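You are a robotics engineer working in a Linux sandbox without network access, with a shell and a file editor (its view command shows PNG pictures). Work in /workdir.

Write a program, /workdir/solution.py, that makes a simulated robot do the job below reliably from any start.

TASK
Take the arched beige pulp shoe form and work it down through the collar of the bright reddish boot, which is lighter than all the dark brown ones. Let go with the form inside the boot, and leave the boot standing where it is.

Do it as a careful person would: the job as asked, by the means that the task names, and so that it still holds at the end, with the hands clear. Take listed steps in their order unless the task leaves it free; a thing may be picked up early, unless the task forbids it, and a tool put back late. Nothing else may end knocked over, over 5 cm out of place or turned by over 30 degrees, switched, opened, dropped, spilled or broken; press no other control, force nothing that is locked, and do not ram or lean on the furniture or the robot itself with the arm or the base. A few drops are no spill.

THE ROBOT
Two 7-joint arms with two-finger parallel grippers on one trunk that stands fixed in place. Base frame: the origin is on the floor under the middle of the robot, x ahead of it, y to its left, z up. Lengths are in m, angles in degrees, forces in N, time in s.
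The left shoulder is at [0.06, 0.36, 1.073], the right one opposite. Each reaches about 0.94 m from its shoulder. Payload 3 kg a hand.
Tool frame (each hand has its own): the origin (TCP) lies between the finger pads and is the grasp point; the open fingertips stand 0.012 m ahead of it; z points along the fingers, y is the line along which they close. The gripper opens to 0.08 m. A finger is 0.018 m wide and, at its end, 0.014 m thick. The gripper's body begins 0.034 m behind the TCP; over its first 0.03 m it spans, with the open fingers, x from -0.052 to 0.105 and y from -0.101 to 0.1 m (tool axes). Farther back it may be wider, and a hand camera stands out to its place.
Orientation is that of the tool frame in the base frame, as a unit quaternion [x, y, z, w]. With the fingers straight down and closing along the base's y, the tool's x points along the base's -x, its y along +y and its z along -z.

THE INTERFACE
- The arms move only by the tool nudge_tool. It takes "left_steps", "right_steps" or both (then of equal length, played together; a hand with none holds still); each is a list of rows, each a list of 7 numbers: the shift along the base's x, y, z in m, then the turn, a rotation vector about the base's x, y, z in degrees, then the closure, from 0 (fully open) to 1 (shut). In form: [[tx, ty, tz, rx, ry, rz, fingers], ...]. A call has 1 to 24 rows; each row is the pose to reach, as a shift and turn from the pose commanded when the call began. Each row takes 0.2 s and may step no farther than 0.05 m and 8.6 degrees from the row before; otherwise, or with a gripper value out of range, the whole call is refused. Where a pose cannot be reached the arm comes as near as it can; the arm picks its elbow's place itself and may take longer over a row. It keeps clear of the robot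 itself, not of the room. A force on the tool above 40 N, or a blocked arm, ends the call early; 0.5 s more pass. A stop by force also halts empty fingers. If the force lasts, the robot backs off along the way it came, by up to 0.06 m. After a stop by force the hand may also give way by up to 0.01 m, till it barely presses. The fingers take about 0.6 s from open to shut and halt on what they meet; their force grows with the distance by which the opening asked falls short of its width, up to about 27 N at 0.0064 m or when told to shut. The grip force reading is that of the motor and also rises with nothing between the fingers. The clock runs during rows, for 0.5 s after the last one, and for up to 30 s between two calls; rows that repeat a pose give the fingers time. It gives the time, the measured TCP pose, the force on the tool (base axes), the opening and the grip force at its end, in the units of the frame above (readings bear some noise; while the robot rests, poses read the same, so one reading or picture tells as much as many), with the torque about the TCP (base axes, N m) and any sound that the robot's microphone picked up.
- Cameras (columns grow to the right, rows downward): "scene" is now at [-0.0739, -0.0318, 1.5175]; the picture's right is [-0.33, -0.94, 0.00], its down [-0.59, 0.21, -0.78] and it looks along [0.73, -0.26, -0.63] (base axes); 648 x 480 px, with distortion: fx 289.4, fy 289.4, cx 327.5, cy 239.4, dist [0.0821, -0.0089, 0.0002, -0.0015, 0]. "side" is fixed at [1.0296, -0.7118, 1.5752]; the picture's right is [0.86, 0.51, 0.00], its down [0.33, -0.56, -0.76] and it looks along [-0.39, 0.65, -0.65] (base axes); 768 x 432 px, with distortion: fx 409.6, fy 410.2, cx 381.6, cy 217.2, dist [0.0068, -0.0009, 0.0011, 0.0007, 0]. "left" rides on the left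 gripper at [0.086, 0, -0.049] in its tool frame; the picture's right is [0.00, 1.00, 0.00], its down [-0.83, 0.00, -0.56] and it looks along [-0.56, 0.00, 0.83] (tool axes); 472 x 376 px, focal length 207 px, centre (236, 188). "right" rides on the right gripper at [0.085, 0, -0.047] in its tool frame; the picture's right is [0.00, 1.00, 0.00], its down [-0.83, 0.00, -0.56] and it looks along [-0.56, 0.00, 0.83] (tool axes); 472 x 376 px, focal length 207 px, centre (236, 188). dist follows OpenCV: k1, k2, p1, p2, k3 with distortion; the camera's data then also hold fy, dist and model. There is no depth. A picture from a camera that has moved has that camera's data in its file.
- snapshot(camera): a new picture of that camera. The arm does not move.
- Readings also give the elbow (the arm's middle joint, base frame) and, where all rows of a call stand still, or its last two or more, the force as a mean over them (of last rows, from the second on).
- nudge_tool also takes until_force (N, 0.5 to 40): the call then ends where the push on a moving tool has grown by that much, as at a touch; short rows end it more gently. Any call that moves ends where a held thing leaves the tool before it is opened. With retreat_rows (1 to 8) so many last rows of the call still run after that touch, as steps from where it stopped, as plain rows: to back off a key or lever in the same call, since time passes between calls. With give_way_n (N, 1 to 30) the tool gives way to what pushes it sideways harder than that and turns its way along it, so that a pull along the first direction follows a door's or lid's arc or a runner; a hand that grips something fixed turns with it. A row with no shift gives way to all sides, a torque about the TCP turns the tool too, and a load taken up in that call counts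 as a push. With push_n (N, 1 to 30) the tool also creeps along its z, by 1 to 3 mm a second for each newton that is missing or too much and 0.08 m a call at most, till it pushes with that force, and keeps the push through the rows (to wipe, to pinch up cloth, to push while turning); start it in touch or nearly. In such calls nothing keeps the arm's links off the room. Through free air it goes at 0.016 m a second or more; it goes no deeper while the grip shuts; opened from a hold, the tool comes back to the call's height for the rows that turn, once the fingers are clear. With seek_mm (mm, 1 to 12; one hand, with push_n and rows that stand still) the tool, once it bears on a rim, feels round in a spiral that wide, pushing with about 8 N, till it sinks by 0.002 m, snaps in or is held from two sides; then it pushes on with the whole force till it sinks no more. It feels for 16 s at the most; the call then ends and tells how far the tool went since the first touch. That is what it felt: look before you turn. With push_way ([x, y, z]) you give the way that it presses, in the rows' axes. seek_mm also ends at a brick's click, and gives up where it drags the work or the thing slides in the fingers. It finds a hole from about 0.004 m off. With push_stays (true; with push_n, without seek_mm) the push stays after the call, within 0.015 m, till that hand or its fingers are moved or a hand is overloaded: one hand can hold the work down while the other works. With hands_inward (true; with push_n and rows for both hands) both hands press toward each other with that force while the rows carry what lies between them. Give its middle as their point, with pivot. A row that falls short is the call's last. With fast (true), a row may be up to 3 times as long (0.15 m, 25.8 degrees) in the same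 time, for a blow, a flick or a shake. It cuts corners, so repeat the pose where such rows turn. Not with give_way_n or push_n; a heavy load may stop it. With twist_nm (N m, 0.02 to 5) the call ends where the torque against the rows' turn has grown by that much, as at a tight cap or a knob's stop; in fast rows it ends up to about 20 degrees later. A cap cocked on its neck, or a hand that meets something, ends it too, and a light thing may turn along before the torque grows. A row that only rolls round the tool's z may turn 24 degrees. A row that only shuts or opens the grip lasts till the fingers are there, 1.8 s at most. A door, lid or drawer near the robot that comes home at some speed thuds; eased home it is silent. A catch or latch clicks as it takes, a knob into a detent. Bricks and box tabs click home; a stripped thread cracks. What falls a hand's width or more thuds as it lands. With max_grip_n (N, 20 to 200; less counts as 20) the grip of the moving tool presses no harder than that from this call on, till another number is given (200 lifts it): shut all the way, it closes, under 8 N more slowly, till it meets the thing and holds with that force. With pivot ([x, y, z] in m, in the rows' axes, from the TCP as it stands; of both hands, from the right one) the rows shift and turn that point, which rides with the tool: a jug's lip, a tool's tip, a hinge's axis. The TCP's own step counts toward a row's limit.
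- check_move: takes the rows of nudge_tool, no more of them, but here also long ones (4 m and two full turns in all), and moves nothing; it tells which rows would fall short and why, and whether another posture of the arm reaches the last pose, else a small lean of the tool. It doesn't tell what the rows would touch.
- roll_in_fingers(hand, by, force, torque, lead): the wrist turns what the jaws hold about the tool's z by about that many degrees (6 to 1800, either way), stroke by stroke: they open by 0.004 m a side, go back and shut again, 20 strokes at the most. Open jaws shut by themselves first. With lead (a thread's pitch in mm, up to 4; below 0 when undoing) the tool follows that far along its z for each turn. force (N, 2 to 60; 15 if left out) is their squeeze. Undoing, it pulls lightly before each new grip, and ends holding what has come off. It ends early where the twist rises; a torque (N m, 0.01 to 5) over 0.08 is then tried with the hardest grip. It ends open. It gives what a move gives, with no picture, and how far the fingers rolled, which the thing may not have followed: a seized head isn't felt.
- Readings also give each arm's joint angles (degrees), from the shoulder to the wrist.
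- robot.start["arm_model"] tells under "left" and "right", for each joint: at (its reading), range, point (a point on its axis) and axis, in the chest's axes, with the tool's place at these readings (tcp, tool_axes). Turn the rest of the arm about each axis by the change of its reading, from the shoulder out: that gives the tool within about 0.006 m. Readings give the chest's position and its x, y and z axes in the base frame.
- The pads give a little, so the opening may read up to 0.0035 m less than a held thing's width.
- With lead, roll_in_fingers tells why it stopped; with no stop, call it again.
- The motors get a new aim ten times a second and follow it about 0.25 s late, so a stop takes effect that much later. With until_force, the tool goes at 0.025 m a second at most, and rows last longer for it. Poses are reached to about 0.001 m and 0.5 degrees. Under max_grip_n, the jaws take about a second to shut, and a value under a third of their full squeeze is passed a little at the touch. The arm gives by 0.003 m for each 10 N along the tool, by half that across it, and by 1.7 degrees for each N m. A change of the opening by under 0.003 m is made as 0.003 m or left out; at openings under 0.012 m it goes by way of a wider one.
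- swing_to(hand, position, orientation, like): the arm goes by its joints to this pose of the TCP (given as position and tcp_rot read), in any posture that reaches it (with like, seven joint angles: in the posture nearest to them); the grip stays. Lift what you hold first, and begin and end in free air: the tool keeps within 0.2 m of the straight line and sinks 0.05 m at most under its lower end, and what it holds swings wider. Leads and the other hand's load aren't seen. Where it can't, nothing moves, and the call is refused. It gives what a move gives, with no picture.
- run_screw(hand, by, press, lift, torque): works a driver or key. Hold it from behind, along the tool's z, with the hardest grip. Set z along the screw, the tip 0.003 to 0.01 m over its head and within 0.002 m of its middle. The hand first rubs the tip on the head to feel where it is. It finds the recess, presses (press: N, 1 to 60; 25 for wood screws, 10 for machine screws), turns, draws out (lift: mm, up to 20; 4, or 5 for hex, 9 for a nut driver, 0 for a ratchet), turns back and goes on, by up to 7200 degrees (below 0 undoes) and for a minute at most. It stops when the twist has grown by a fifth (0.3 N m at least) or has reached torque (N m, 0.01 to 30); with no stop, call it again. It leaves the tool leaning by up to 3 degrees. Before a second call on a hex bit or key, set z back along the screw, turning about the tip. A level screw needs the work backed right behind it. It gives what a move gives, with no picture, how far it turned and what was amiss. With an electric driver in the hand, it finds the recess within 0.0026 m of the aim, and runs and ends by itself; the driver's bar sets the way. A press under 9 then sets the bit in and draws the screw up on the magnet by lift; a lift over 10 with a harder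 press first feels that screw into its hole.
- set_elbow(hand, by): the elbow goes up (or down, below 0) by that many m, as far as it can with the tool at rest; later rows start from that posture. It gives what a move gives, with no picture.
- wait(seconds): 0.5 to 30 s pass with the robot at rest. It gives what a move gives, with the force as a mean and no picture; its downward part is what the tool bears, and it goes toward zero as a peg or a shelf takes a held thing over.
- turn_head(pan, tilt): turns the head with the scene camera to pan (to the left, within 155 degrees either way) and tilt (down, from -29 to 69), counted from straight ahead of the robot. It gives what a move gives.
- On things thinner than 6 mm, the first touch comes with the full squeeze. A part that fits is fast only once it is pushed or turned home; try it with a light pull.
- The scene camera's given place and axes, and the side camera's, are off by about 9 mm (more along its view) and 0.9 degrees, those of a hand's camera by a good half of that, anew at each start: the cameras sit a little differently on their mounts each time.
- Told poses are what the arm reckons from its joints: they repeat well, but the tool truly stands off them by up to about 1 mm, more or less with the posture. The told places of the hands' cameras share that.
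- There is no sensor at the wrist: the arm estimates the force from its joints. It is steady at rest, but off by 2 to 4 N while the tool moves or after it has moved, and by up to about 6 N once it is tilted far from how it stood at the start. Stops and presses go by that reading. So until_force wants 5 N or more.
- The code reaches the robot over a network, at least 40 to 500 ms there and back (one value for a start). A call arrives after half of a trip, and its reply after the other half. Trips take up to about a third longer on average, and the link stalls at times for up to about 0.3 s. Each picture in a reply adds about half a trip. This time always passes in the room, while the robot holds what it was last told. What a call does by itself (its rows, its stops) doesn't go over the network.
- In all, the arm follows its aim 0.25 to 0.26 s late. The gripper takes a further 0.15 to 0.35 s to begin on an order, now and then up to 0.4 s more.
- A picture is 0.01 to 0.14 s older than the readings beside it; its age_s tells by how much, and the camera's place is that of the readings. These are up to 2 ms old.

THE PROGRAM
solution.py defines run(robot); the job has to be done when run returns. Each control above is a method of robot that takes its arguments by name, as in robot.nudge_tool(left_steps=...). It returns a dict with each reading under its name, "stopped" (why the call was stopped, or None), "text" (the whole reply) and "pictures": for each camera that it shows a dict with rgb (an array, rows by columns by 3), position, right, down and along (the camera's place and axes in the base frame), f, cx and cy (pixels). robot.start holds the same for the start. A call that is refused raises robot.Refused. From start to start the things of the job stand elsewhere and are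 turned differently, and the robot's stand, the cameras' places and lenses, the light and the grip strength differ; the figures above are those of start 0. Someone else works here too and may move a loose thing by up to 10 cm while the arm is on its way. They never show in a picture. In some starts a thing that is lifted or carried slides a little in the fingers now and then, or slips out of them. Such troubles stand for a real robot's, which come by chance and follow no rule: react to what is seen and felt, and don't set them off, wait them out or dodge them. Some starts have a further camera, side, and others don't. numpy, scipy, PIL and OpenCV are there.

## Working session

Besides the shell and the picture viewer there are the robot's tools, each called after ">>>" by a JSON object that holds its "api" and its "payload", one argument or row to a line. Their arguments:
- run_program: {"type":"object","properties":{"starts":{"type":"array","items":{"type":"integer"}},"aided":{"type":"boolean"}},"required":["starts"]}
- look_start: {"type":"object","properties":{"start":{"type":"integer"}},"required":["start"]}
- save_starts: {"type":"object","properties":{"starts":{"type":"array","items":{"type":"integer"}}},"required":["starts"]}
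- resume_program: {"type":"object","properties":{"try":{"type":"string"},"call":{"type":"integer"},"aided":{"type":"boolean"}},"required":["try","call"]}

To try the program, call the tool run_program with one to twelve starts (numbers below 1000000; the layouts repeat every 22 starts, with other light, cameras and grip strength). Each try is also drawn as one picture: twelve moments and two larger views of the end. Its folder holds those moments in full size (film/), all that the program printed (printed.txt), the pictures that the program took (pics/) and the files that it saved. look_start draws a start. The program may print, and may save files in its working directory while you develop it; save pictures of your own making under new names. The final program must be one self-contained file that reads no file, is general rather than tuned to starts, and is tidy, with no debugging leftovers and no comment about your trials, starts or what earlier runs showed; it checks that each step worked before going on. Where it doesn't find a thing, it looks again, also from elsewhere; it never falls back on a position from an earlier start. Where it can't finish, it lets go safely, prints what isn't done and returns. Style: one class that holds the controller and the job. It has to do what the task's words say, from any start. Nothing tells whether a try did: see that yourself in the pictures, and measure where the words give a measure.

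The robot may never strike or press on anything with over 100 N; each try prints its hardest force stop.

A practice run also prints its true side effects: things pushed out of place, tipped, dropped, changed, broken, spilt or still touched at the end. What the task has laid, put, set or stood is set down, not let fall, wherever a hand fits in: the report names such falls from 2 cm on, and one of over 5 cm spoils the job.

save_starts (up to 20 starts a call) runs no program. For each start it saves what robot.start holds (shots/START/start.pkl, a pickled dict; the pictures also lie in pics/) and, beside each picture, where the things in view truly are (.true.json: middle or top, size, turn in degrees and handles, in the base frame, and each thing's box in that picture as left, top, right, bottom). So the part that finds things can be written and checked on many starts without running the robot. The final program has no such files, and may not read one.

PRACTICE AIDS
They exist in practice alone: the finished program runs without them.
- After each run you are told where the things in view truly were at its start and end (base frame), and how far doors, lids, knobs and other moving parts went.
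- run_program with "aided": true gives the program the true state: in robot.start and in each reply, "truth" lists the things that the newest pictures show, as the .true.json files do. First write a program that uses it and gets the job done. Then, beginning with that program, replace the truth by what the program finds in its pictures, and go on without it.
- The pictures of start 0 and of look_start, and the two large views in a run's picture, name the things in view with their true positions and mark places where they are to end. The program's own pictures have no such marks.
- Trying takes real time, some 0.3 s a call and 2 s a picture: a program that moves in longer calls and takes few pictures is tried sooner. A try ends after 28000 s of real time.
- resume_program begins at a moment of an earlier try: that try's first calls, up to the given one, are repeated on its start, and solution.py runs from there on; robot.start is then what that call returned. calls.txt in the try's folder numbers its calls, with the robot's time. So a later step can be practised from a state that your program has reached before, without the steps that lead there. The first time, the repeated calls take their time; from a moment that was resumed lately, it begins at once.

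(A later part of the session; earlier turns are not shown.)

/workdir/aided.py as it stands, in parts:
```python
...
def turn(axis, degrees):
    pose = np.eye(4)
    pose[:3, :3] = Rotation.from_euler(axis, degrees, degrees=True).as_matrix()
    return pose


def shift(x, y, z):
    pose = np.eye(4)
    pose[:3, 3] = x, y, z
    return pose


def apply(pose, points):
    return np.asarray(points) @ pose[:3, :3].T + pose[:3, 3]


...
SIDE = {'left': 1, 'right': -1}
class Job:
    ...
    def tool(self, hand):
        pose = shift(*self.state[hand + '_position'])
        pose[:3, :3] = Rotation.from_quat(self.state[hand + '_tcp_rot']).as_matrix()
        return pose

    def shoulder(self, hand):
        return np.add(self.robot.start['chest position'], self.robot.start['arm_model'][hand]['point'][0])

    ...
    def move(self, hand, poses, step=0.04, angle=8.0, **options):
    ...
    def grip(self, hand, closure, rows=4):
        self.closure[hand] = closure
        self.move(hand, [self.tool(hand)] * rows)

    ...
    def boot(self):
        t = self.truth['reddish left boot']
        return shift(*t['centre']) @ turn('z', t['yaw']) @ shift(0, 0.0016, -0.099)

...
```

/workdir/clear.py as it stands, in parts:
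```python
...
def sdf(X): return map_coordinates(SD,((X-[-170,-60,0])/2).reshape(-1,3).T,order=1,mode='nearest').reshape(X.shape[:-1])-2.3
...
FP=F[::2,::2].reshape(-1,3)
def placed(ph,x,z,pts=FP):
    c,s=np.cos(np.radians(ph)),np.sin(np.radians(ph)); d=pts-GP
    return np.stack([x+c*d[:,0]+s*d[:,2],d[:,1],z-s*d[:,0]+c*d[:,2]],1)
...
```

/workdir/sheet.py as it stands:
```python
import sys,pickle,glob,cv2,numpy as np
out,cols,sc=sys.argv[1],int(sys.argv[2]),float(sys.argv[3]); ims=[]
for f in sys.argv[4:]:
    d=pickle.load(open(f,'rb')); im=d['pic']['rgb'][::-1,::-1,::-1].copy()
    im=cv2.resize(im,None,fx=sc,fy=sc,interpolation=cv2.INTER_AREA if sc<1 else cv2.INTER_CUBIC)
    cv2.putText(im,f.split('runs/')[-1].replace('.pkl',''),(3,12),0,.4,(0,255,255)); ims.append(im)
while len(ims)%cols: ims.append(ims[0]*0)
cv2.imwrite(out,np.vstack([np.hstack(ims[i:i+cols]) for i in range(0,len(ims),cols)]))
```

View /workdir/pics/a.png

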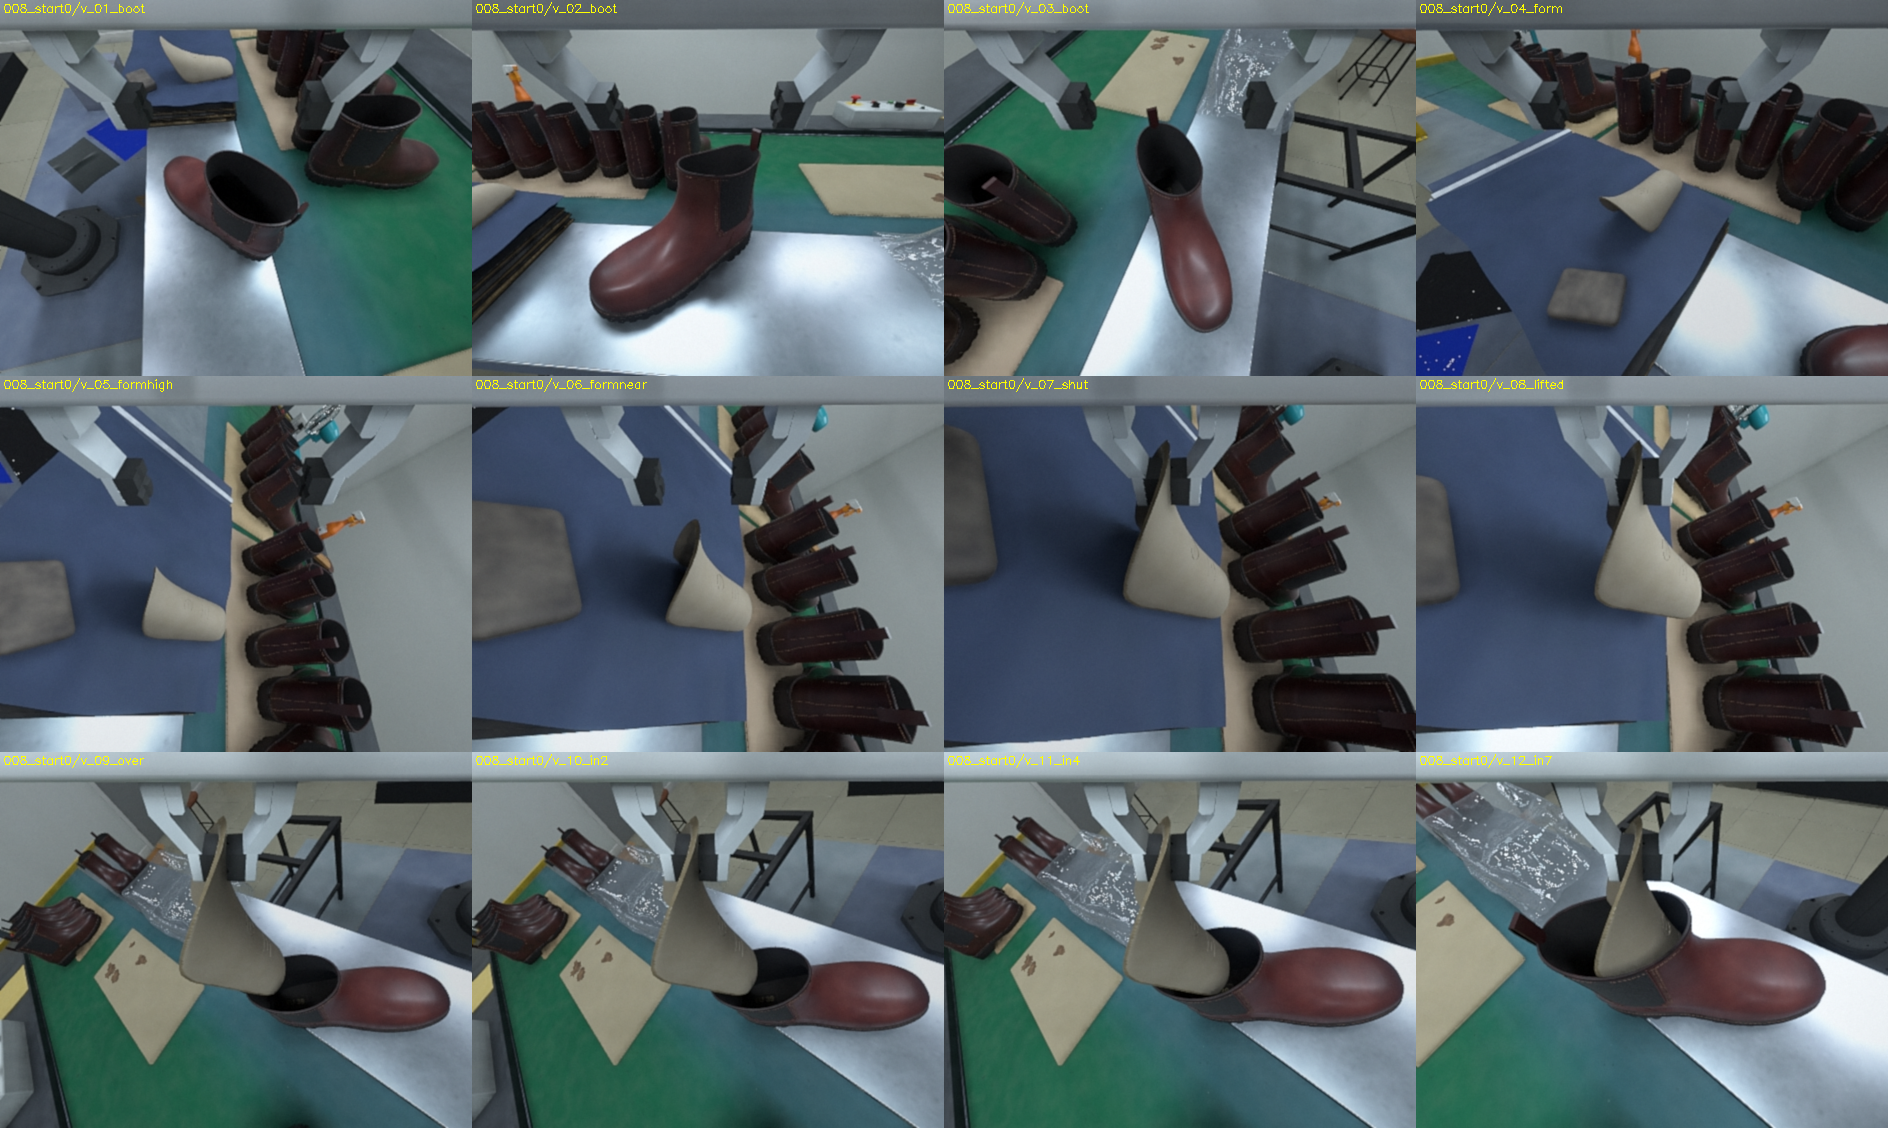

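```bash
cd /workdir; cut -c1-110 runs/008_start0/calls.txt; cut -c1-250 runs/008_start0/printed.txt | tail -12; python3 sheet.py pics/a.png 3 1.2 runs/008_start0/v_1[2-7]*.pkl; cat runs/007_start1/solution.py | tail -40
```

```text
1 2.9 s nudge_tool
2 3.4 s snapshot
3 7.1 s nudge_tool
4 7.5 s snapshot
5 11.3 s nudge_tool
6 11.6 s snapshot
7 15.3 s nudge_tool
8 15.7 s snapshot
9 16.9 s nudge_tool
10 21.5 s nudge_tool
11 21.9 s snapshot
12 22.5 s check_move
13 25.2 s nudge_tool
14 25.6 s snapshot
15 27.4 s nudge_tool
16 27.8 s snapshot
17 29.9 s nudge_tool
18 32.0 s nudge_tool
19 32.3 s snapshot
20 34.4 s nudge_tool
21 34.9 s snapshot
22 40.0 s nudge_tool
23 42.4 s nudge_tool
24 42.8 s snapshot
25 44.1 s nudge_tool
26 46.3 s nudge_tool
27 46.7 s snapshot
28 50.4 s nudge_tool
29 50.8 s snapshot
30 54.9 s nudge_tool
31 55.3 s snapshot
32 58.7 s nudge_tool
33 59.1 s snapshot
34 61.2 s nudge_tool
35 61.6 s snapshot
36 64.3 s nudge_tool
37 64.7 s snapshot
38 66.8 s nudge_tool
39 68.8 s nudge_tool
40 69.2 s snapshot
41 74.2 s nudge_tool
42 77.8 s nudge_tool
43 78.2 s snapshot
shut 32.0 0.0026 [39.6, 50.0, -5.0, 77.4, -58.5, 32.0, -3.3] [([0.812, 0.086, 0.864], -2.0, 2), ([0.793, -0.279, 0.859], 129.0, 0)]
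lifted 34.4 0.0026 [38.8, 46.1, -3.6, 78.7, -56.4, 34.1, -6.9] [([0.811, 0.085, 0.903], -2.0, 2), ([0.793, -0.279, 0.859], 129.0, 0)]
over 42.4 0.0026 [-7.0, 30.3, 19.2, 73.2, -32.0, 63.2, -200.8] [([0.832, -0.326, 1.062], 128.0, 68), ([0.793, -0.279, 0.859], 129.0, 0)]
in2 46.3 0.0026 [-7.3, 30.5, 18.9, 76.5, -32.7, 60.0, -199.3] [([0.831, -0.326, 1.038], 128.0, 68), ([0.793, -0.279, 0.859], 129.0, 0)]
in4 50.4 0.0026 [-7.2, 30.8, 18.3, 83.8, -34.7, 53.4, -194.9] [([0.823, -0.315, 0.981], 128.0, 68), ([0.793, -0.279, 0.859], 129.0, 0)]
in7 54.9 0.0026 [-11.1, 37.4, 22.3, 82.1, -25.5, 54.4, -200.6] [([0.806, -0.294, 0.912], 129.0, 55), ([0.794, -0.279, 0.859], 129.0, 0)]
in10 58.7 0.0026 [-17.8, 50.3, 30.8, 68.6, -15.8, 66.0, -209.1] [([0.796, -0.281, 0.869], 129.0, 36), ([0.794, -0.279, 0.859], 130.0, 0)]
open 61.2 0.0146 [-17.6, 50.9, 30.6, 67.4, -15.9, 66.6, -209.4] [([0.8, -0.285, 0.862], 128.0, 34), ([0.794, -0.279, 0.859], 130.0, 0)]
down 64.3 0.0146 [-14.8, 50.8, 25.6, 68.5, -24.0, 58.6, -207.5] [([0.808, -0.296, 0.857], 128.0, 21), ([0.794, -0.279, 0.859], 130.0, 0)]
up 68.8 0.08 [-14.7, 46.8, 27.2, 63.7, -22.3, 67.2, -208.9] [([0.808, -0.296, 0.857], 128.0, 21), ([0.794, -0.279, 0.859], 130.0, 0)]
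end 77.8 0.08 [4.7, 42.5, -4.5, 57.5, 2.9, 89.4, -1.1] [([0.808, -0.296, 0.857], 128.0, 21), ([0.794, -0.279, 0.859], 130.0, 0)]
RESULT [-22.  -1.  97.] 21 [0.783, 0.932]
        for p,a,d in zip(s.pt,s.ax,q-s.at):
            P.append(R@p+t); A.append(R@a); M=rodr(a,d); t=t+R@(p-M@p); R=R@M
        x=R@s.tcp+t; A=np.array(A); P=np.array(P)
        return x,R@s.R0,np.vstack([np.cross(A,x-P).T,A.T]),P
    def ik(s,p,R,q,it=60,margin=np.radians(4)):
        q=q.copy(); W=np.r_[1,1,1,.3,.3,.3]
        for k in range(it):
            x,M,J,_=s.fk(q); e=np.r_[p-x,Rot.from_matrix(R@M.T).as_rotvec()]*W
            if np.linalg.norm(e)<3e-4: break
            J=J*W[:,None]; free=np.ones(7)
            for _ in range(3):
                Jf=J*free; dq=Jf.T@np.linalg.solve(Jf@Jf.T+1e-4*np.eye(6),e)
                dq*=min(1,.3/(np.abs(dq).max()+1e-9))
                bad=((q+dq<s.lo+margin)&(dq<0)&(q<=s.lo+margin+1e-6))|((q+dq>s.hi-margin)&(dq>0)&(q>=s.hi-margin-1e-6))
                if not bad.any(): break
                free[bad]=0
            q=np.clip(q+dq,s.lo+margin,s.hi-margin)
        return q,np.linalg.norm(e)
def Rz(a): return Rot.from_euler('z',a,degrees=True).as_matrix()
def Ry(a): return Rot.from_euler('y',a,degrees=True).as_matrix()
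def pinch(side,roll):
    z=np.array([1,0,-1])/2**.5; x=np.array([0,side,0.]); y=np.cross(z,x)
    return np.column_stack([x,y,z])@Ry(roll)
GP=np.array([-.0705,0,.0835])
def tr(c,b,yaw):
    T={t['name']:t for t in c.r.snapshot(camera='side')['truth']}
    f=T.get('pulp shoe form'); B=T['reddish left boot']
    return (None if f is None else ((Rz(-yaw)@(np.array(f['centre'])-b)*1e3).round(),f['tilt'],f['yaw'],f['foot_top_z'])),B['centre'],B['yaw'],B['tilt']
def run(robot):
    c=Ctl(robot); h='right'
    b=np.array([0.659,-0.206,.76]); yaw=87
    b+=Rz(yaw)@[0,.0015,0]
    G=pinch(-1,0)
    def at(x,z,ph): return b+Rz(yaw)@np.array([x,0,z])/1e3,Rot.from_matrix(Rz(yaw)@Ry(ph)@G)
    for k,w in enumerate([(-42,188,40),(-42,180,36),(-40,175,34),(-38,171,33),(-36,168,32),(-34,165,31)]):
        ok=c.go(h,[at(*w)],step=.005,turn=3,until_force=6); print(w,ok,c.st['right_ft_force'],c.st['right_moment'],c.st['right_finger_gap'],tr(c,b,yaw)); c.snap(h,f'f{k}')
        if not ok: break
    c.go(h,[c.cmd[h]]*4,grip=.8); print(tr(c,b,yaw)); c.snap(h,'h_open')
    p,R=c.cmd[h]; c.go(h,[(p+[0,0,.1],R)],step=.01); print(tr(c,b,yaw)); c.snap(h,'i_up')
    c.go(h,[cam_pose(b+Rz(yaw)@[-.06,0,.17],0.18,180,85)]); c.snap(h,'j_look')
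```

View /workdir/pics/a.png

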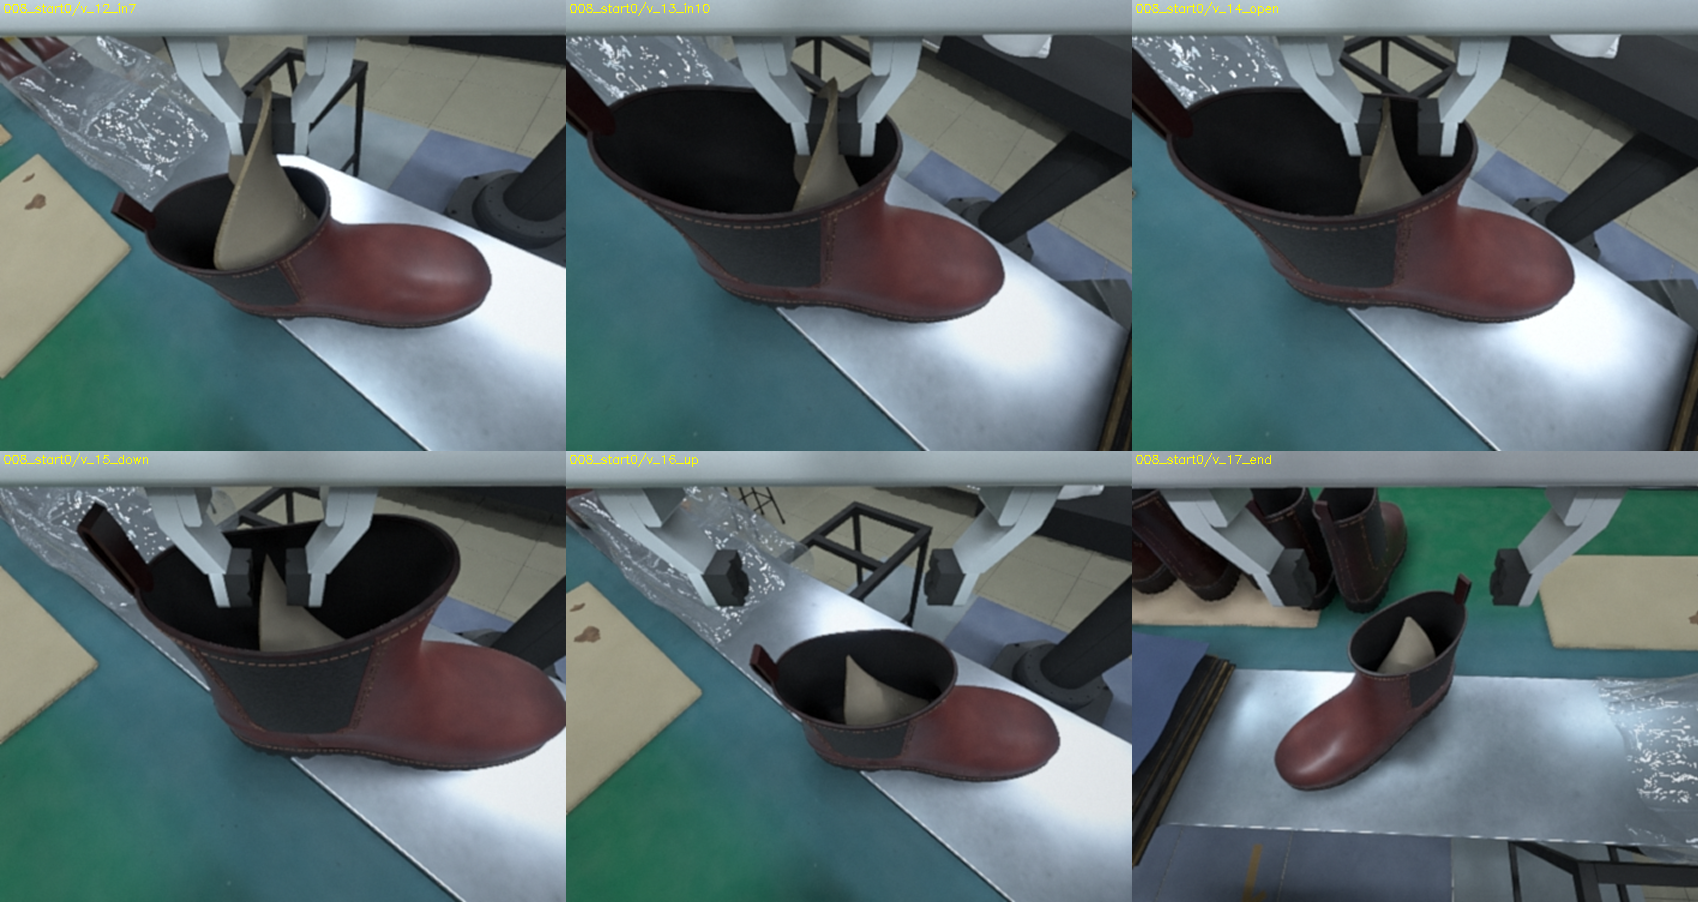

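```bash
cd /workdir; python3 - <<'E'
s=open('aided.py').read()
s=s[:s.index('def run(robot):')]
s=s.replace("return np.add(self.robot.start['chest position'], self.robot.start['arm_model'][hand]['point'][0])","return np.array([0.06,0.36*SIDE[hand],1.073])")
s+='''
def run(robot):
    j=Job(robot); h='right'; j.closure[h]=1
    B=j.boot.copy()
    def say(n):
        r=robot.snapshot(camera=h); T={t['name']:t for t in r['truth']}; t=T.get('pulp shoe form'); b=T['reddish left boot']
        pickle.dump(dict(pic=r['pictures'][h]),open(f'v_{n}.pkl','wb'))
        print(n,(apply(np.linalg.inv(B),j.tool(h)[:3,3])*1e3).round(),t and ((apply(np.linalg.inv(B),t['centre'])*1e3).round(),t['tilt'],t['foot_top_z'][1]),b['centre'],b['tilt'],j.state[h+'_finger_gap'],j.state[h+'_ft_force'])
    G=np.linalg.inv(B@shift(-.035,0,.179)@turn('y',38))@j.tool(h)
    at=lambda x,z,p:B@shift(x,0,z)@turn('y',p)@G
    j.closure[h]=.88; j.move(h,[j.tool(h)]*5); say('a')
    j.move(h,[at(-.038,.190,40)],step=.005); say('b')
    j.grip(h,1,5); say('c')
    for k,w in enumerate([(-.040,.178,42),(-.041,.168,46),(-.043,.160,50),(-.045,.153,54)]):
        ok=j.move(h,[at(*w)],step=.005,angle=3,until_force=8); say(f'd{k}')
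        if not ok: break
    j.closure[h]=.85; j.move(h,[j.tool(h)]*5); say('e')
    j.move(h,[shift(0,0,.06)@j.tool(h)],step=.01); say('f')
'''
open('solution.py','w').write(s)
E
```

```text
(no output)
```

>>> {"api": "resume_program", "payload": {
  "try": "008_start0",
  "call": 33,
  "aided": true
}}

```text
start 0: the program ran to its end; ended at 75 s after 12 calls; force stops 0; side effects: none; picture: runs/009_start0/film.png
truly, at the start (base frame, m): pulp shoe form middle [0.812, 0.086, 0.864], turned -2.0 degrees; reddish left boot middle [0.793, -0.279, 0.859], turned 129.0 degrees
truly, at the end (base frame, m): pulp shoe form middle [0.809, -0.296, 0.854], turned 128.0 degrees; reddish left boot middle [0.794, -0.279, 0.859], turned 130.0 degrees; dark right boot middle [1.125, -0.245, 0.853], turned -10.0 degrees; dark left boot middle [1.126, -0.139, 0.857], turned 1.0 degrees
a [-35.   1. 180.] (array([ -3.,  -3., 103.]), 35, 0.948) [0.794, -0.279, 0.859] 0 0.0092 [-1.1, 0.6, -0.7]
b [-38.   1. 190.] (array([ -5.,  -3., 102.]), 35, 0.948) [0.794, -0.279, 0.859] 0 0.0092 [-0.7, -1.3, -0.3]
c [-38.   1. 191.] (array([ -3.,  -3., 103.]), 36, 0.949) [0.794, -0.279, 0.859] 0 0.0022 [-1.3, -0.1, 0.3]
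MISS stopped in row 3 (right hand): the force on the tool changed by as much as was asked; the commanded pose now lies on the row's line, as far along as the tool got [ 0.00063504 -0.00114683 -0.01183168] [ 1.19032107 -0.08678902  0.2852608 ] [] [-17.2, 48.8, 30.0, 69.4, -17.4, 65.0, -208.1]
d0 [-40.   1. 190.] (array([ -5.,  -3., 103.]), 36, 0.949) [0.794, -0.279, 0.859] 0 0.0023 [-1.3, -2.4, 2.4]
e [-38.   2. 189.] (array([ -6.,  -1., 102.]), 34, 0.947) [0.794, -0.279, 0.859] 0 0.0123 [-1.4, -0.8, 0.1]
f [-38.   1. 249.] (array([-23.,  -2.,  94.]), 23, 0.93) [0.794, -0.279, 0.859] 0 0.0123 [-1.6, 0.0, -0.1]
```

```bash
cd /workdir; python3 - <<'E'
s=open('solution.py').read()
s=s[:s.index('    j.closure[h]=.88')]
s+='''
    j.closure[h]=.88; j.move(h,[j.tool(h)]*5); say('a')
    j.move(h,[at(-.040,.190,40)],step=.005); say('b')
    j.grip(h,1,5); say('c')
    for k,w in enumerate([(-.058,.183,47),(-.075,.171,54),(-.088,.160,55),(-.078,.157,55),(-.066,.155,55),(-.054,.153,55),(-.044,.151,55)]):
        ok=j.move(h,[at(*w)],step=.005,angle=3,until_force=8); say(f'd{k}')
        if not ok: break
    j.closure[h]=.85; j.move(h,[j.tool(h)]*5); say('e')
    j.move(h,[shift(0,0,.06)@j.tool(h)],step=.01); say('f')
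'''
open('solution.py','w').write(s)
E
```

```text
(no output)
```

>>> {"api": "resume_program", "payload": {
  "try": "008_start0",
  "call": 33,
  "aided": true
}}

```text
start 0: the program ran to its end; ended at 78 s after 14 calls; force stops 0; side effects: none; picture: runs/010_start0/film.png
truly, at the start (base frame, m): pulp shoe form middle [0.812, 0.086, 0.864], turned -2.0 degrees; reddish left boot middle [0.793, -0.279, 0.859], turned 129.0 degrees
truly, at the end (base frame, m): pulp shoe form middle [0.809, -0.298, 0.855], turned 131.0 degrees; reddish left boot middle [0.795, -0.279, 0.859], turned 130.0 degrees; dark right boot middle [1.125, -0.245, 0.853], turned -10.0 degrees; dark left boot middle [1.126, -0.139, 0.857], turned 1.0 degrees
a [-35.   1. 180.] (array([ -3.,  -3., 103.]), 35, 0.948) [0.794, -0.279, 0.859] 0 0.0092 [-1.1, 0.6, -0.7]
b [-40.   1. 191.] (array([ -6.,  -2., 102.]), 34, 0.947) [0.794, -0.279, 0.859] 0 0.0092 [-0.6, -0.8, -0.2]
c [-40.   1. 191.] (array([ -4.,  -2., 103.]), 35, 0.949) [0.794, -0.279, 0.859] 0 0.0021 [-0.7, -0.9, 0.1]
d0 [-58.   0. 184.] (array([-16.,  -2.,  99.]), 30, 0.941) [0.795, -0.279, 0.859] 0 0.003 [-2.0, 1.0, 1.7]
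MISS stopped in row 5 (right hand): the force on the tool changed by as much as was asked; the commanded pose now lies on the row's line, as far along as the tool got [ 0.000679   -0.00241963 -0.00433127] [0.99195767 0.13641903 0.05069304] [] [-14.7, 48.2, 24.9, 72.6, -25.9, 54.9, -204.7]
d1 [-72.   0. 175.] (array([-24.,  -1.,  95.]), 24, 0.932) [0.795, -0.279, 0.859] 0 0.0038 [-0.5, -0.2, 3.1]
e [-71.   1. 174.] (array([-24.,  -1.,  95.]), 24, 0.932) [0.795, -0.279, 0.859] 0 0.0118 [0.6, -0.5, -0.3]
f [-71.   0. 234.] (array([-24.,  -1.,  95.]), 24, 0.932) [0.795, -0.279, 0.859] 0 0.0118 [-0.7, -0.8, 0.5]
```

```bash
cd /workdir; python3 sheet.py pics/a.png 3 1.2 runs/010_start0/v_{b,c,d0,d1,e,f}.pkl; grep -h RESULT runs/008_start*/printed.txt; cut -c1-200 runs/007_start1/printed.txt
```

```text
RESULT [-22.  -1.  97.] 21 [0.783, 0.932]
RESULT [-21.  -1.  96.] 22 [0.781, 0.931]
RESULT [-22.  -0.  97.] 22 [0.781, 0.933]
RESULT [-21.  -2.  92.] 21 [0.778, 0.927]
RESULT [-21.  -1.  94.] 23 [0.778, 0.931]
RESULT [-23.   1. 100.] 22 [0.784, 0.935]
RESULT [-21.  -1.  96.] 25 [0.777, 0.934]
RESULT [-20.  -0.  95.] 24 [0.777, 0.932]
RESULT [-21.  -1.  95.] 25 [0.777, 0.933]
RESULT [-19.  -1.  94.] 23 [0.778, 0.929]
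RESULT [-22.  -1.  95.] 24 [0.777, 0.933]
(-42, 188, 40) True [-0.8, 1.0, -0.7] [-0.03, -0.06, 0.01] 0.0024 ((array([-11.,  -2., 115.]), 38, 87.0, [0.788, 0.963]), [0.66, -0.207, 0.859], 87.0, 0)
(-42, 180, 36) True [-0.5, 1.2, -1.0] [-0.07, 0.01, 0.0] 0.0024 ((array([ -7.,  -2., 110.]), 35, 87.0, [0.785, 0.955]), [0.66, -0.207, 0.859], 87.0, 0)
STOP stopped in row 2 (right hand): the force on the tool changed by as much as was asked; the commanded pose now lies on the row's line, as far along as the tool got
(-40, 175, 34) False [-0.6, 1.8, -0.3] [-0.13, -0.06, -0.03] 0.0024 ((array([ -6.,  -2., 109.]), 34, 87.0, [0.784, 0.953]), [0.66, -0.207, 0.859], 88.0, 0)
((array([ -8.,  -2., 100.]), 32, 87.0, [0.777, 0.944]), [0.66, -0.207, 0.859], 88.0, 0)
((array([-26.,  -2.,  86.]), 14, 87.0, [0.778, 0.913]), [0.66, -0.207, 0.859], 88.0, 0)
```

View /workdir/pics/a.png

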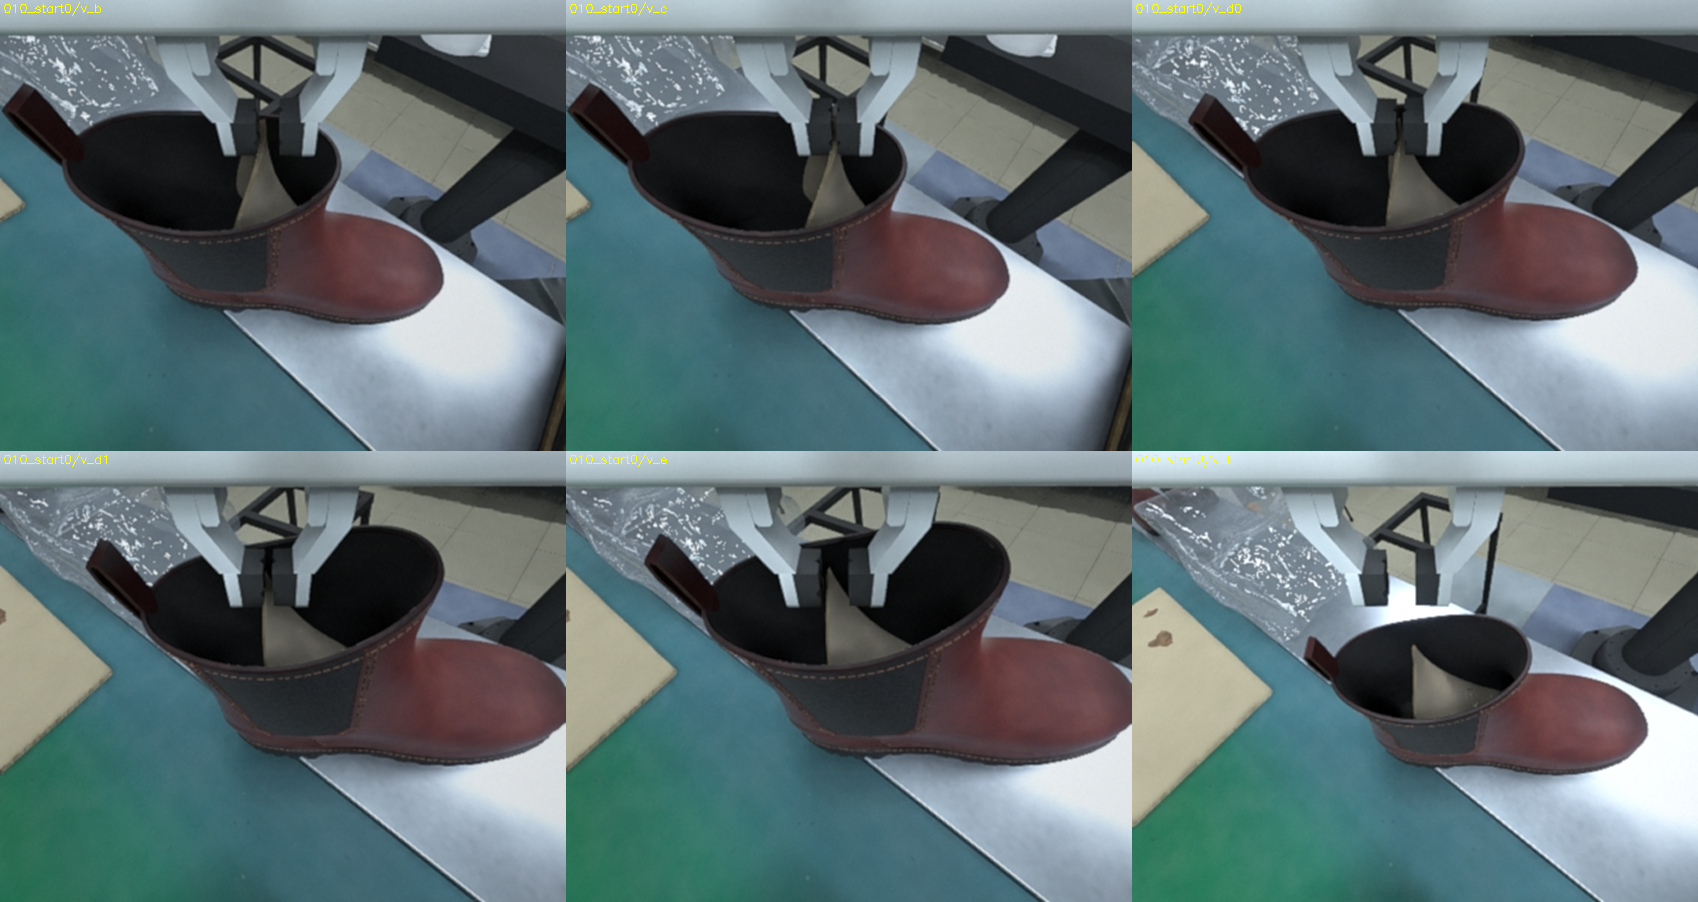

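```bash
cd /workdir; sed -i 's/until_force=8); say(f.d{k}.)/until_force=18); say(f"d{k}")/' solution.py; sed -i 's/\[(-.058,.183,47),(-.075,.171,54),(-.088,.160,55),/[(-.056,.184,47),(-.072,.174,52),(-.080,.167,55),(-.086,.160,55),/' solution.py; tail -7 solution.py
```

```text
    j.move(h,[at(-.040,.190,40)],step=.005); say('b')
    j.grip(h,1,5); say('c')
    for k,w in enumerate([(-.056,.184,47),(-.072,.174,52),(-.080,.167,55),(-.086,.160,55),(-.078,.157,55),(-.066,.155,55),(-.054,.153,55),(-.044,.151,55)]):
        ok=j.move(h,[at(*w)],step=.005,angle=3,until_force=18); say(f"d{k}")
        if not ok: break
    j.closure[h]=.85; j.move(h,[j.tool(h)]*5); say('e')
    j.move(h,[shift(0,0,.06)@j.tool(h)],step=.01); say('f')
```

>>> {"api": "resume_program", "payload": {
  "try": "008_start0",
  "call": 33,
  "aided": true
}}

```text
start 0: the program ran to its end; ended at 81 s after 16 calls; force stops 0; side effects: none; picture: runs/011_start0/film.png
truly, at the start (base frame, m): pulp shoe form middle [0.812, 0.086, 0.864], turned -2.0 degrees; reddish left boot middle [0.793, -0.279, 0.859], turned 129.0 degrees
truly, at the end (base frame, m): pulp shoe form middle [0.811, -0.301, 0.857], turned 132.0 degrees; reddish left boot middle [0.795, -0.28, 0.859], turned 131.0 degrees; dark right boot middle [1.125, -0.245, 0.853], turned -10.0 degrees; dark left boot middle [1.126, -0.139, 0.857], turned 1.0 degrees
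a [-35.   1. 180.] (array([ -3.,  -3., 103.]), 35, 0.948) [0.794, -0.279, 0.859] 0 0.0092 [-1.1, 0.6, -0.7]
b [-40.   1. 190.] (array([ -6.,  -2., 102.]), 34, 0.947) [0.794, -0.279, 0.859] 0 0.0092 [-1.0, -0.3, 0.5]
c [-40.   1. 190.] (array([ -5.,  -1., 103.]), 36, 0.949) [0.794, -0.279, 0.859] 0 0.0022 [-0.9, -1.3, 0.6]
d0 [-57.   1. 186.] (array([-18.,  -1., 101.]), 32, 0.944) [0.795, -0.279, 0.859] 0 0.0031 [-1.2, -1.9, 4.8]
d1 [-71.   0. 177.] (array([-24.,  -1.,  96.]), 25, 0.935) [0.795, -0.279, 0.858] 0 0.004 [-4.5, 0.1, 8.7]
MISS None [ 0.0015822   0.00125725 -0.00721647] [-0.08446393  0.10973656  0.11464448] [] [-13.9, 48.6, 23.7, 71.8, -27.4, 54.0, -204.0]
d2 [-80.  -0. 175.] (array([-27.,  -1.,  99.]), 19, 0.932) [0.795, -0.279, 0.859] 0 0.0047 [-5.6, 0.1, 16.6]
e [-80.  -1. 174.] (array([-28.,  -0.,  97.]), 21, 0.931) [0.795, -0.28, 0.859] 0 0.0116 [-1.2, -1.3, 0.5]
MISS None [-0.00274372 -0.00050601  0.0099235 ] [-0.20684521 -0.437055   -0.04913433] [] [-14.5, 45.4, 25.0, 70.3, -26.0, 58.5, -205.3]
f [-81.   1. 224.] (array([-28.,  -0.,  97.]), 21, 0.931) [0.795, -0.28, 0.859] 0 0.0116 [-1.4, -0.7, 1.1]
```

```bash
cd /workdir; cat > t1.py <<'E'
from clear import *
ridge=F[:,24:37].reshape(-1,3)
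for ph in (40,38,36,34,32,30,28):
    t=np.radians(45-ph); out=[]
    for dz in (0,4):
      for x in np.arange(-20,-70,-1.):
        z=max(198-34/np.cos(t)+(x+136)*np.tan(t), 25+148*np.sin(np.radians(ph))+75*np.cos(np.radians(ph)))+dz
        if sdf(placed(ph,x,z,ridge)).min()>0: break
      out.append((x,round(z,1),placed(ph,x,z,np.array([[77.5,0,8.4]]))[0].round(1)[[0,2]].tolist(),round(sdf(placed(ph,x,z)).min(),1)))
    print(ph,out)
# side clearance for resting poses
for cx,cz,ph in ((-26,86,14),(-22,97,21),(-24,95,24),(-27,99,19),(-21,92,21),(-15,92,20),(-5,90,18),(10,85,14)):
    c,s=np.cos(np.radians(ph)),np.sin(np.radians(ph)); d=FP-[0,0,49]
    P=np.stack([cx+c*d[:,0]+s*d[:,2],d[:,1],cz-s*d[:,0]+c*d[:,2]],1); v=sdf(P); k=v.argmin(); print(cx,cz,ph,v[k].round(1),P[k].round(),FP[k].round())
E
python3 t1.py
```

```text
40 [(np.float64(-27.0), np.float64(177.6), [37.7, 25.2], np.float64(0.6)), (np.float64(-30.0), np.float64(181.6), [34.7, 29.2], np.float64(0.7))]
38 [(np.float64(-30.0), np.float64(176.8), [40.0, 26.8], np.float64(0.8)), (np.float64(-32.0), np.float64(180.5), [38.0, 30.5], np.float64(0.1))]
36 [(np.float64(-36.0), np.float64(179.4), [39.2, 32.0], np.float64(0.7)), (np.float64(-39.0), np.float64(182.9), [36.2, 35.5], np.float64(0.6))]
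34 [(np.float64(-42.0), np.float64(181.6), [38.3, 36.9], np.float64(0.2)), (np.float64(-46.0), np.float64(184.9), [34.3, 40.1], np.float64(0.7))]
32 [(np.float64(-49.0), np.float64(183.2), [36.3, 41.3], np.float64(0.3)), (np.float64(-53.0), np.float64(186.3), [32.3, 44.4], np.float64(0.8))]
30 [(np.float64(-56.0), np.float64(184.2), [34.2, 45.4], np.float64(0.3)), (np.float64(-60.0), np.float64(187.2), [30.2, 48.4], np.float64(0.8))]
28 [(np.float64(-63.0), np.float64(184.8), [32.0, 49.2], np.float64(0.4)), (np.float64(-67.0), np.float64(187.5), [28.0, 52.0], np.float64(0.8))]
-26 86 14 -7.5 [-72. -34.  57.] [-37. -34.   9.]
-22 97 21 -4.1 [-59. -34.  62.] [-21. -34.   3.]
-24 95 24 -4.8 [-62. -34.  62.] [-21. -34.   3.]
-27 99 19 -4.6 [-62. -34.  62.] [-21. -34.   3.]
-21 92 21 -4.4 [-58. -34.  57.] [-21. -34.   3.]
-15 92 20 -3.6 [-61. -34.  66.] [-34. -34.   9.]
-5 90 18 -3.1 [-53. -34.  64.] [-37. -34.   9.]
10 85 14 -0.5 [-41. -34.  64.] [-44. -34.  16.]
```

```bash
cd /workdir; python3 - <<'E'
s=open('solution.py').read()
s=s[:s.index('    j.closure[h]=.88')]
s+='''
    j.closure[h]=.88; j.move(h,[j.tool(h)]*5); say('a')
    j.move(h,[at(-.050,.188,42),at(-.066,.178,45)],step=.005); say('b')
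    j.grip(h,.96,5); say('c')
    for k,w in enumerate([(-.058,.176,44),(-.050,.174,44),(-.044,.170,45),(-.043,.162,49),(-.043,.153,55)]):
        ok=j.move(h,[at(*w)],step=.005,angle=3,until_force=15); say(f'd{k}')
        if not ok: break
    j.closure[h]=.85; j.move(h,[j.tool(h)]*5); say('e')
    j.move(h,[shift(0,0,.06)@j.tool(h)],step=.01); say('f')
'''
open('solution.py','w').write(s)
E
```

```text
(no output)
```

>>> {"api": "resume_program", "payload": {
  "try": "008_start0",
  "call": 33,
  "aided": true
}}

```text
start 0: the program ran to its end; ended at 84 s after 18 calls; force stops 0; side effects: none; picture: runs/012_start0/film.png
truly, at the start (base frame, m): pulp shoe form middle [0.812, 0.086, 0.864], turned -2.0 degrees; reddish left boot middle [0.793, -0.279, 0.859], turned 129.0 degrees
truly, at the end (base frame, m): pulp shoe form middle [0.809, -0.299, 0.845], turned 129.0 degrees; reddish left boot middle [0.794, -0.279, 0.859], turned 130.0 degrees; dark right boot middle [1.125, -0.245, 0.853], turned -10.0 degrees; dark left boot middle [1.126, -0.139, 0.857], turned 1.0 degrees; crepe rubber block middle [0.659, 0.072, 0.827], turned -66.0 degrees
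a [-35.   1. 180.] (array([ -3.,  -3., 103.]), 35, 0.948) [0.794, -0.279, 0.859] 0 0.0092 [-1.1, 0.6, -0.7]
b [-67.   1. 178.] (array([-20.,  -2.,  95.]), 24, 0.932) [0.794, -0.279, 0.859] 0 0.0092 [-0.7, -1.4, 0.1]
c [-66.   1. 179.] (array([-19.,  -0.,  96.]), 25, 0.934) [0.794, -0.279, 0.859] 0 0.0037 [-0.8, -1.6, 0.3]
d0 [-60.   0. 180.] (array([-14.,  -1.,  97.]), 27, 0.937) [0.794, -0.279, 0.859] 0 0.0041 [0.4, -4.1, 5.3]
d1 [-51.   0. 177.] (array([-9., -1., 99.]), 29, 0.94) [0.794, -0.279, 0.858] 0 0.0048 [1.8, -2.8, 9.3]
d2 [-44.   1. 173.] (array([-5., -1., 99.]), 31, 0.942) [0.794, -0.279, 0.858] 0 0.0057 [1.9, -4.7, 10.6]
MISS None [ 0.00081173  0.00323806 -0.00549503] [-0.17867097  0.10559819 -0.17252675] [] [-15.6, 47.1, 26.7, 75.8, -23.5, 55.3, -204.5]
d3 [-46.   0. 168.] (array([-5., -1., 97.]), 29, 0.938) [0.794, -0.279, 0.858] 0 0.0076 [4.5, -7.2, 20.3]
e [-46.  -0. 171.] (array([-6., -1., 99.]), 29, 0.94) [0.794, -0.279, 0.859] 0 0.0121 [-1.2, -0.3, 0.7]
MISS None [-0.00208322 -0.00713815  0.01678949] [-0.67857172 -0.1214069  -0.14502335] [] [-15.9, 43.5, 28.1, 75.1, -22.2, 59.7, -204.8]
f [-40.   0. 214.] (array([-25.,  -0.,  85.]), 14, 0.912) [0.794, -0.279, 0.859] 0 0.0121 [-1.7, -2.0, -0.9]
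```

```bash
cd /workdir; python3 - <<'E'
s=open('solution.py').read()
s=s[:s.index('    j.closure[h]=.88')]
s=s.replace("shift(-.035,0,.179)@turn('y',38)","shift(-.028,0,.230)@turn('y',57)")
s+='''
    for k,w in enumerate([[(-.030,.212,53),(-.033,.195,46),(-.033,.183,40)],[(-.032,.179,38)],[(-.030,.179,38)],[(-.028,.179,38)],[(-.026,.179,38)]]):
        ok=j.move(h,[at(*v) for v in w],step=.005,angle=3,until_force=8); say(f'd{k}')
        if not ok: break
    j.closure[h]=.88; j.move(h,[shift(*(B[:3,0]*-.003))@j.tool(h)]*5); say('e')
    j.move(h,[shift(*(B[:3,0]*-.01))@shift(0,0,.005)@j.tool(h)],step=.005); say('f')
    j.move(h,[shift(0,0,.06)@j.tool(h)],step=.01); say('g')
'''
open('solution.py','w').write(s)
E
```

```text
(no output)
```

>>> {"api": "resume_program", "payload": {
  "try": "008_start0",
  "call": 31,
  "aided": true
}}

```text
start 0: the program ran to its end; ended at 73 s after 16 calls; force stops 0; side effects: none; picture: runs/013_start0/film.png
truly, at the start (base frame, m): pulp shoe form middle [0.812, 0.086, 0.864], turned -2.0 degrees; reddish left boot middle [0.793, -0.279, 0.859], turned 129.0 degrees
truly, at the end (base frame, m): pulp shoe form middle [0.807, -0.296, 0.846], turned 128.0 degrees; reddish left boot middle [0.791, -0.276, 0.859], turned 129.0 degrees; dark right boot middle [1.125, -0.245, 0.853], turned -10.0 degrees; dark left boot middle [1.126, -0.139, 0.857], turned 1.0 degrees; crepe rubber block middle [0.659, 0.072, 0.827], turned -66.0 degrees
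d0 [-32.   1. 183.] (array([ -2.,  -1., 111.]), 38, 0.958) [0.794, -0.279, 0.859] 0 0.0026 [-1.7, -0.9, 0.3]
d1 [-31.   0. 179.] (array([  1.,  -1., 108.]), 36, 0.954) [0.794, -0.279, 0.859] 0 0.0026 [-1.5, 0.3, -0.2]
d2 [-29.   2. 179.] (array([  3.,  -1., 108.]), 36, 0.954) [0.794, -0.279, 0.859] 0 0.0026 [-0.6, -0.9, 0.4]
d3 [-27.   1. 178.] (array([  6.,  -1., 108.]), 36, 0.954) [0.794, -0.279, 0.859] 0 0.0026 [-0.8, -3.0, 0.1]
d4 [-25.   0. 179.] (array([  8.,  -1., 108.]), 37, 0.955) [0.793, -0.277, 0.859] 0 0.0026 [2.0, -0.7, -1.7]
e [-28.   0. 180.] (array([  5.,  -2., 102.]), 35, 0.948) [0.791, -0.276, 0.859] 0 0.0092 [0.5, -0.5, 0.3]
f [-38.  -0. 184.] (array([  0.,  -2., 101.]), 32, 0.944) [0.791, -0.276, 0.859] 0 0.0092 [-1.2, -0.2, 1.1]
g [-38.   0. 245.] (array([-21.,  -1.,  86.]), 14, 0.913) [0.791, -0.276, 0.859] 0 0.0092 [-0.7, -0.6, -1.5]
```

```bash
cd /workdir; python3 - <<'E'
s=open('solution.py').read()
s=s[:s.index('    for k,w in enumerate([[')]
s+='''
    j.move(h,[at(*v) for v in [(-.030,.212,53),(-.033,.195,46),(-.033,.183,40),(-.029,.179,38)]],step=.005,angle=3,until_force=8); say('a')
    j.closure[h]=.86; j.move(h,[shift(*(B[:3,0]*-.004))@j.tool(h)]*5); say('b')
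    for k,w in enumerate([(-.050,.180,42),(-.066,.170,50),(-.078,.162,54),(-.086,.158,55)]):
        ok=j.move(h,[at(*w)],step=.005,angle=3,until_force=8); say(f'c{k}')
    j.grip(h,.95,5); say('c')
    for k,w in enumerate([(-.078,.156,55),(-.068,.154,55),(-.058,.152,55),(-.046,.151,55)]):
        ok=j.move(h,[at(*w)],step=.005,angle=3,until_force=8); say(f'd{k}')
        if not ok: break
    j.closure[h]=.85; j.move(h,[j.tool(h)]*5); say('e')
    j.move(h,[shift(0,0,.06)@j.tool(h)],step=.01); say('f')
'''
open('solution.py','w').write(s)
E
```

```text
(no output)
```

>>> {"api": "resume_program", "payload": {
  "try": "008_start0",
  "call": 31,
  "aided": true
}}

```text
start 0: the program ran to its end; ended at 88 s after 26 calls; force stops 0; side effects: none; picture: runs/014_start0/film.png
truly, at the start (base frame, m): pulp shoe form middle [0.812, 0.086, 0.864], turned -2.0 degrees; reddish left boot middle [0.793, -0.279, 0.859], turned 129.0 degrees
truly, at the end (base frame, m): pulp shoe form middle [0.793, -0.284, 0.835], turned 132.0 degrees; reddish left boot middle [0.792, -0.278, 0.859], turned 129.0 degrees; dark right boot middle [1.125, -0.245, 0.853], turned -10.0 degrees; dark left boot middle [1.126, -0.139, 0.857], turned 1.0 degrees; crepe rubber block middle [0.659, 0.072, 0.827], turned -66.0 degrees
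a [-28.   1. 179.] (array([  4.,  -1., 108.]), 36, 0.955) [0.794, -0.279, 0.859] 0 0.0026 [-0.1, -1.5, 0.6]
b [-32.   1. 179.] (array([  0.,  -2., 102.]), 34, 0.947) [0.793, -0.279, 0.859] 0 0.0116 [-2.2, 0.8, 0.1]
c0 [-49.   1. 180.] (array([-9., -1., 98.]), 28, 0.939) [0.793, -0.279, 0.859] 0 0.0116 [-0.8, -0.5, -0.3]
c1 [-65.   1. 169.] (array([-16.,  -1.,  93.]), 22, 0.929) [0.793, -0.279, 0.859] 0 0.0116 [-0.2, -0.6, -0.3]
c2 [-77.  -0. 161.] (array([-23.,  -1.,  87.]), 15, 0.915) [0.793, -0.279, 0.859] 0 0.0116 [-2.6, -0.1, 1.1]
c3 [-86.   1. 158.] (array([-24.,  -1.,  85.]), 14, 0.912) [0.793, -0.279, 0.859] 0 0.0116 [-1.6, 0.3, 1.8]
c [-86.   1. 158.] (array([-25.,   2.,  86.]), 13, 0.912) [0.793, -0.279, 0.859] 0 0.004 [-2.2, 0.0, 1.8]
d0 [-77.   1. 155.] (array([-15.,   2.,  84.]), 12, 0.909) [0.793, -0.279, 0.859] 0 0.0039 [-0.3, -0.4, -0.5]
d1 [-68.   0. 153.] (array([-5.,  1., 75.]), 4, 0.89) [0.793, -0.279, 0.859] 0 0.0032 [-0.4, -0.8, 2.2]
d2 [-56.   1. 150.] (array([-5.,  1., 75.]), 4, 0.89) [0.793, -0.279, 0.859] 0 0.0032 [-1.2, -1.3, 0.7]
d3 [-46.   1. 151.] (array([-5.,  1., 75.]), 4, 0.89) [0.793, -0.279, 0.859] 0 0.0032 [-1.1, -0.8, 0.0]
e [-46.   1. 151.] (array([-4.,  2., 75.]), 4, 0.89) [0.792, -0.278, 0.859] 0 0.0119 [-0.4, -1.4, 2.1]
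f [-46.   1. 211.] (array([-3.,  2., 75.]), 4, 0.89) [0.792, -0.278, 0.859] 0 0.0122 [-0.4, 0.4, 0.6]
```

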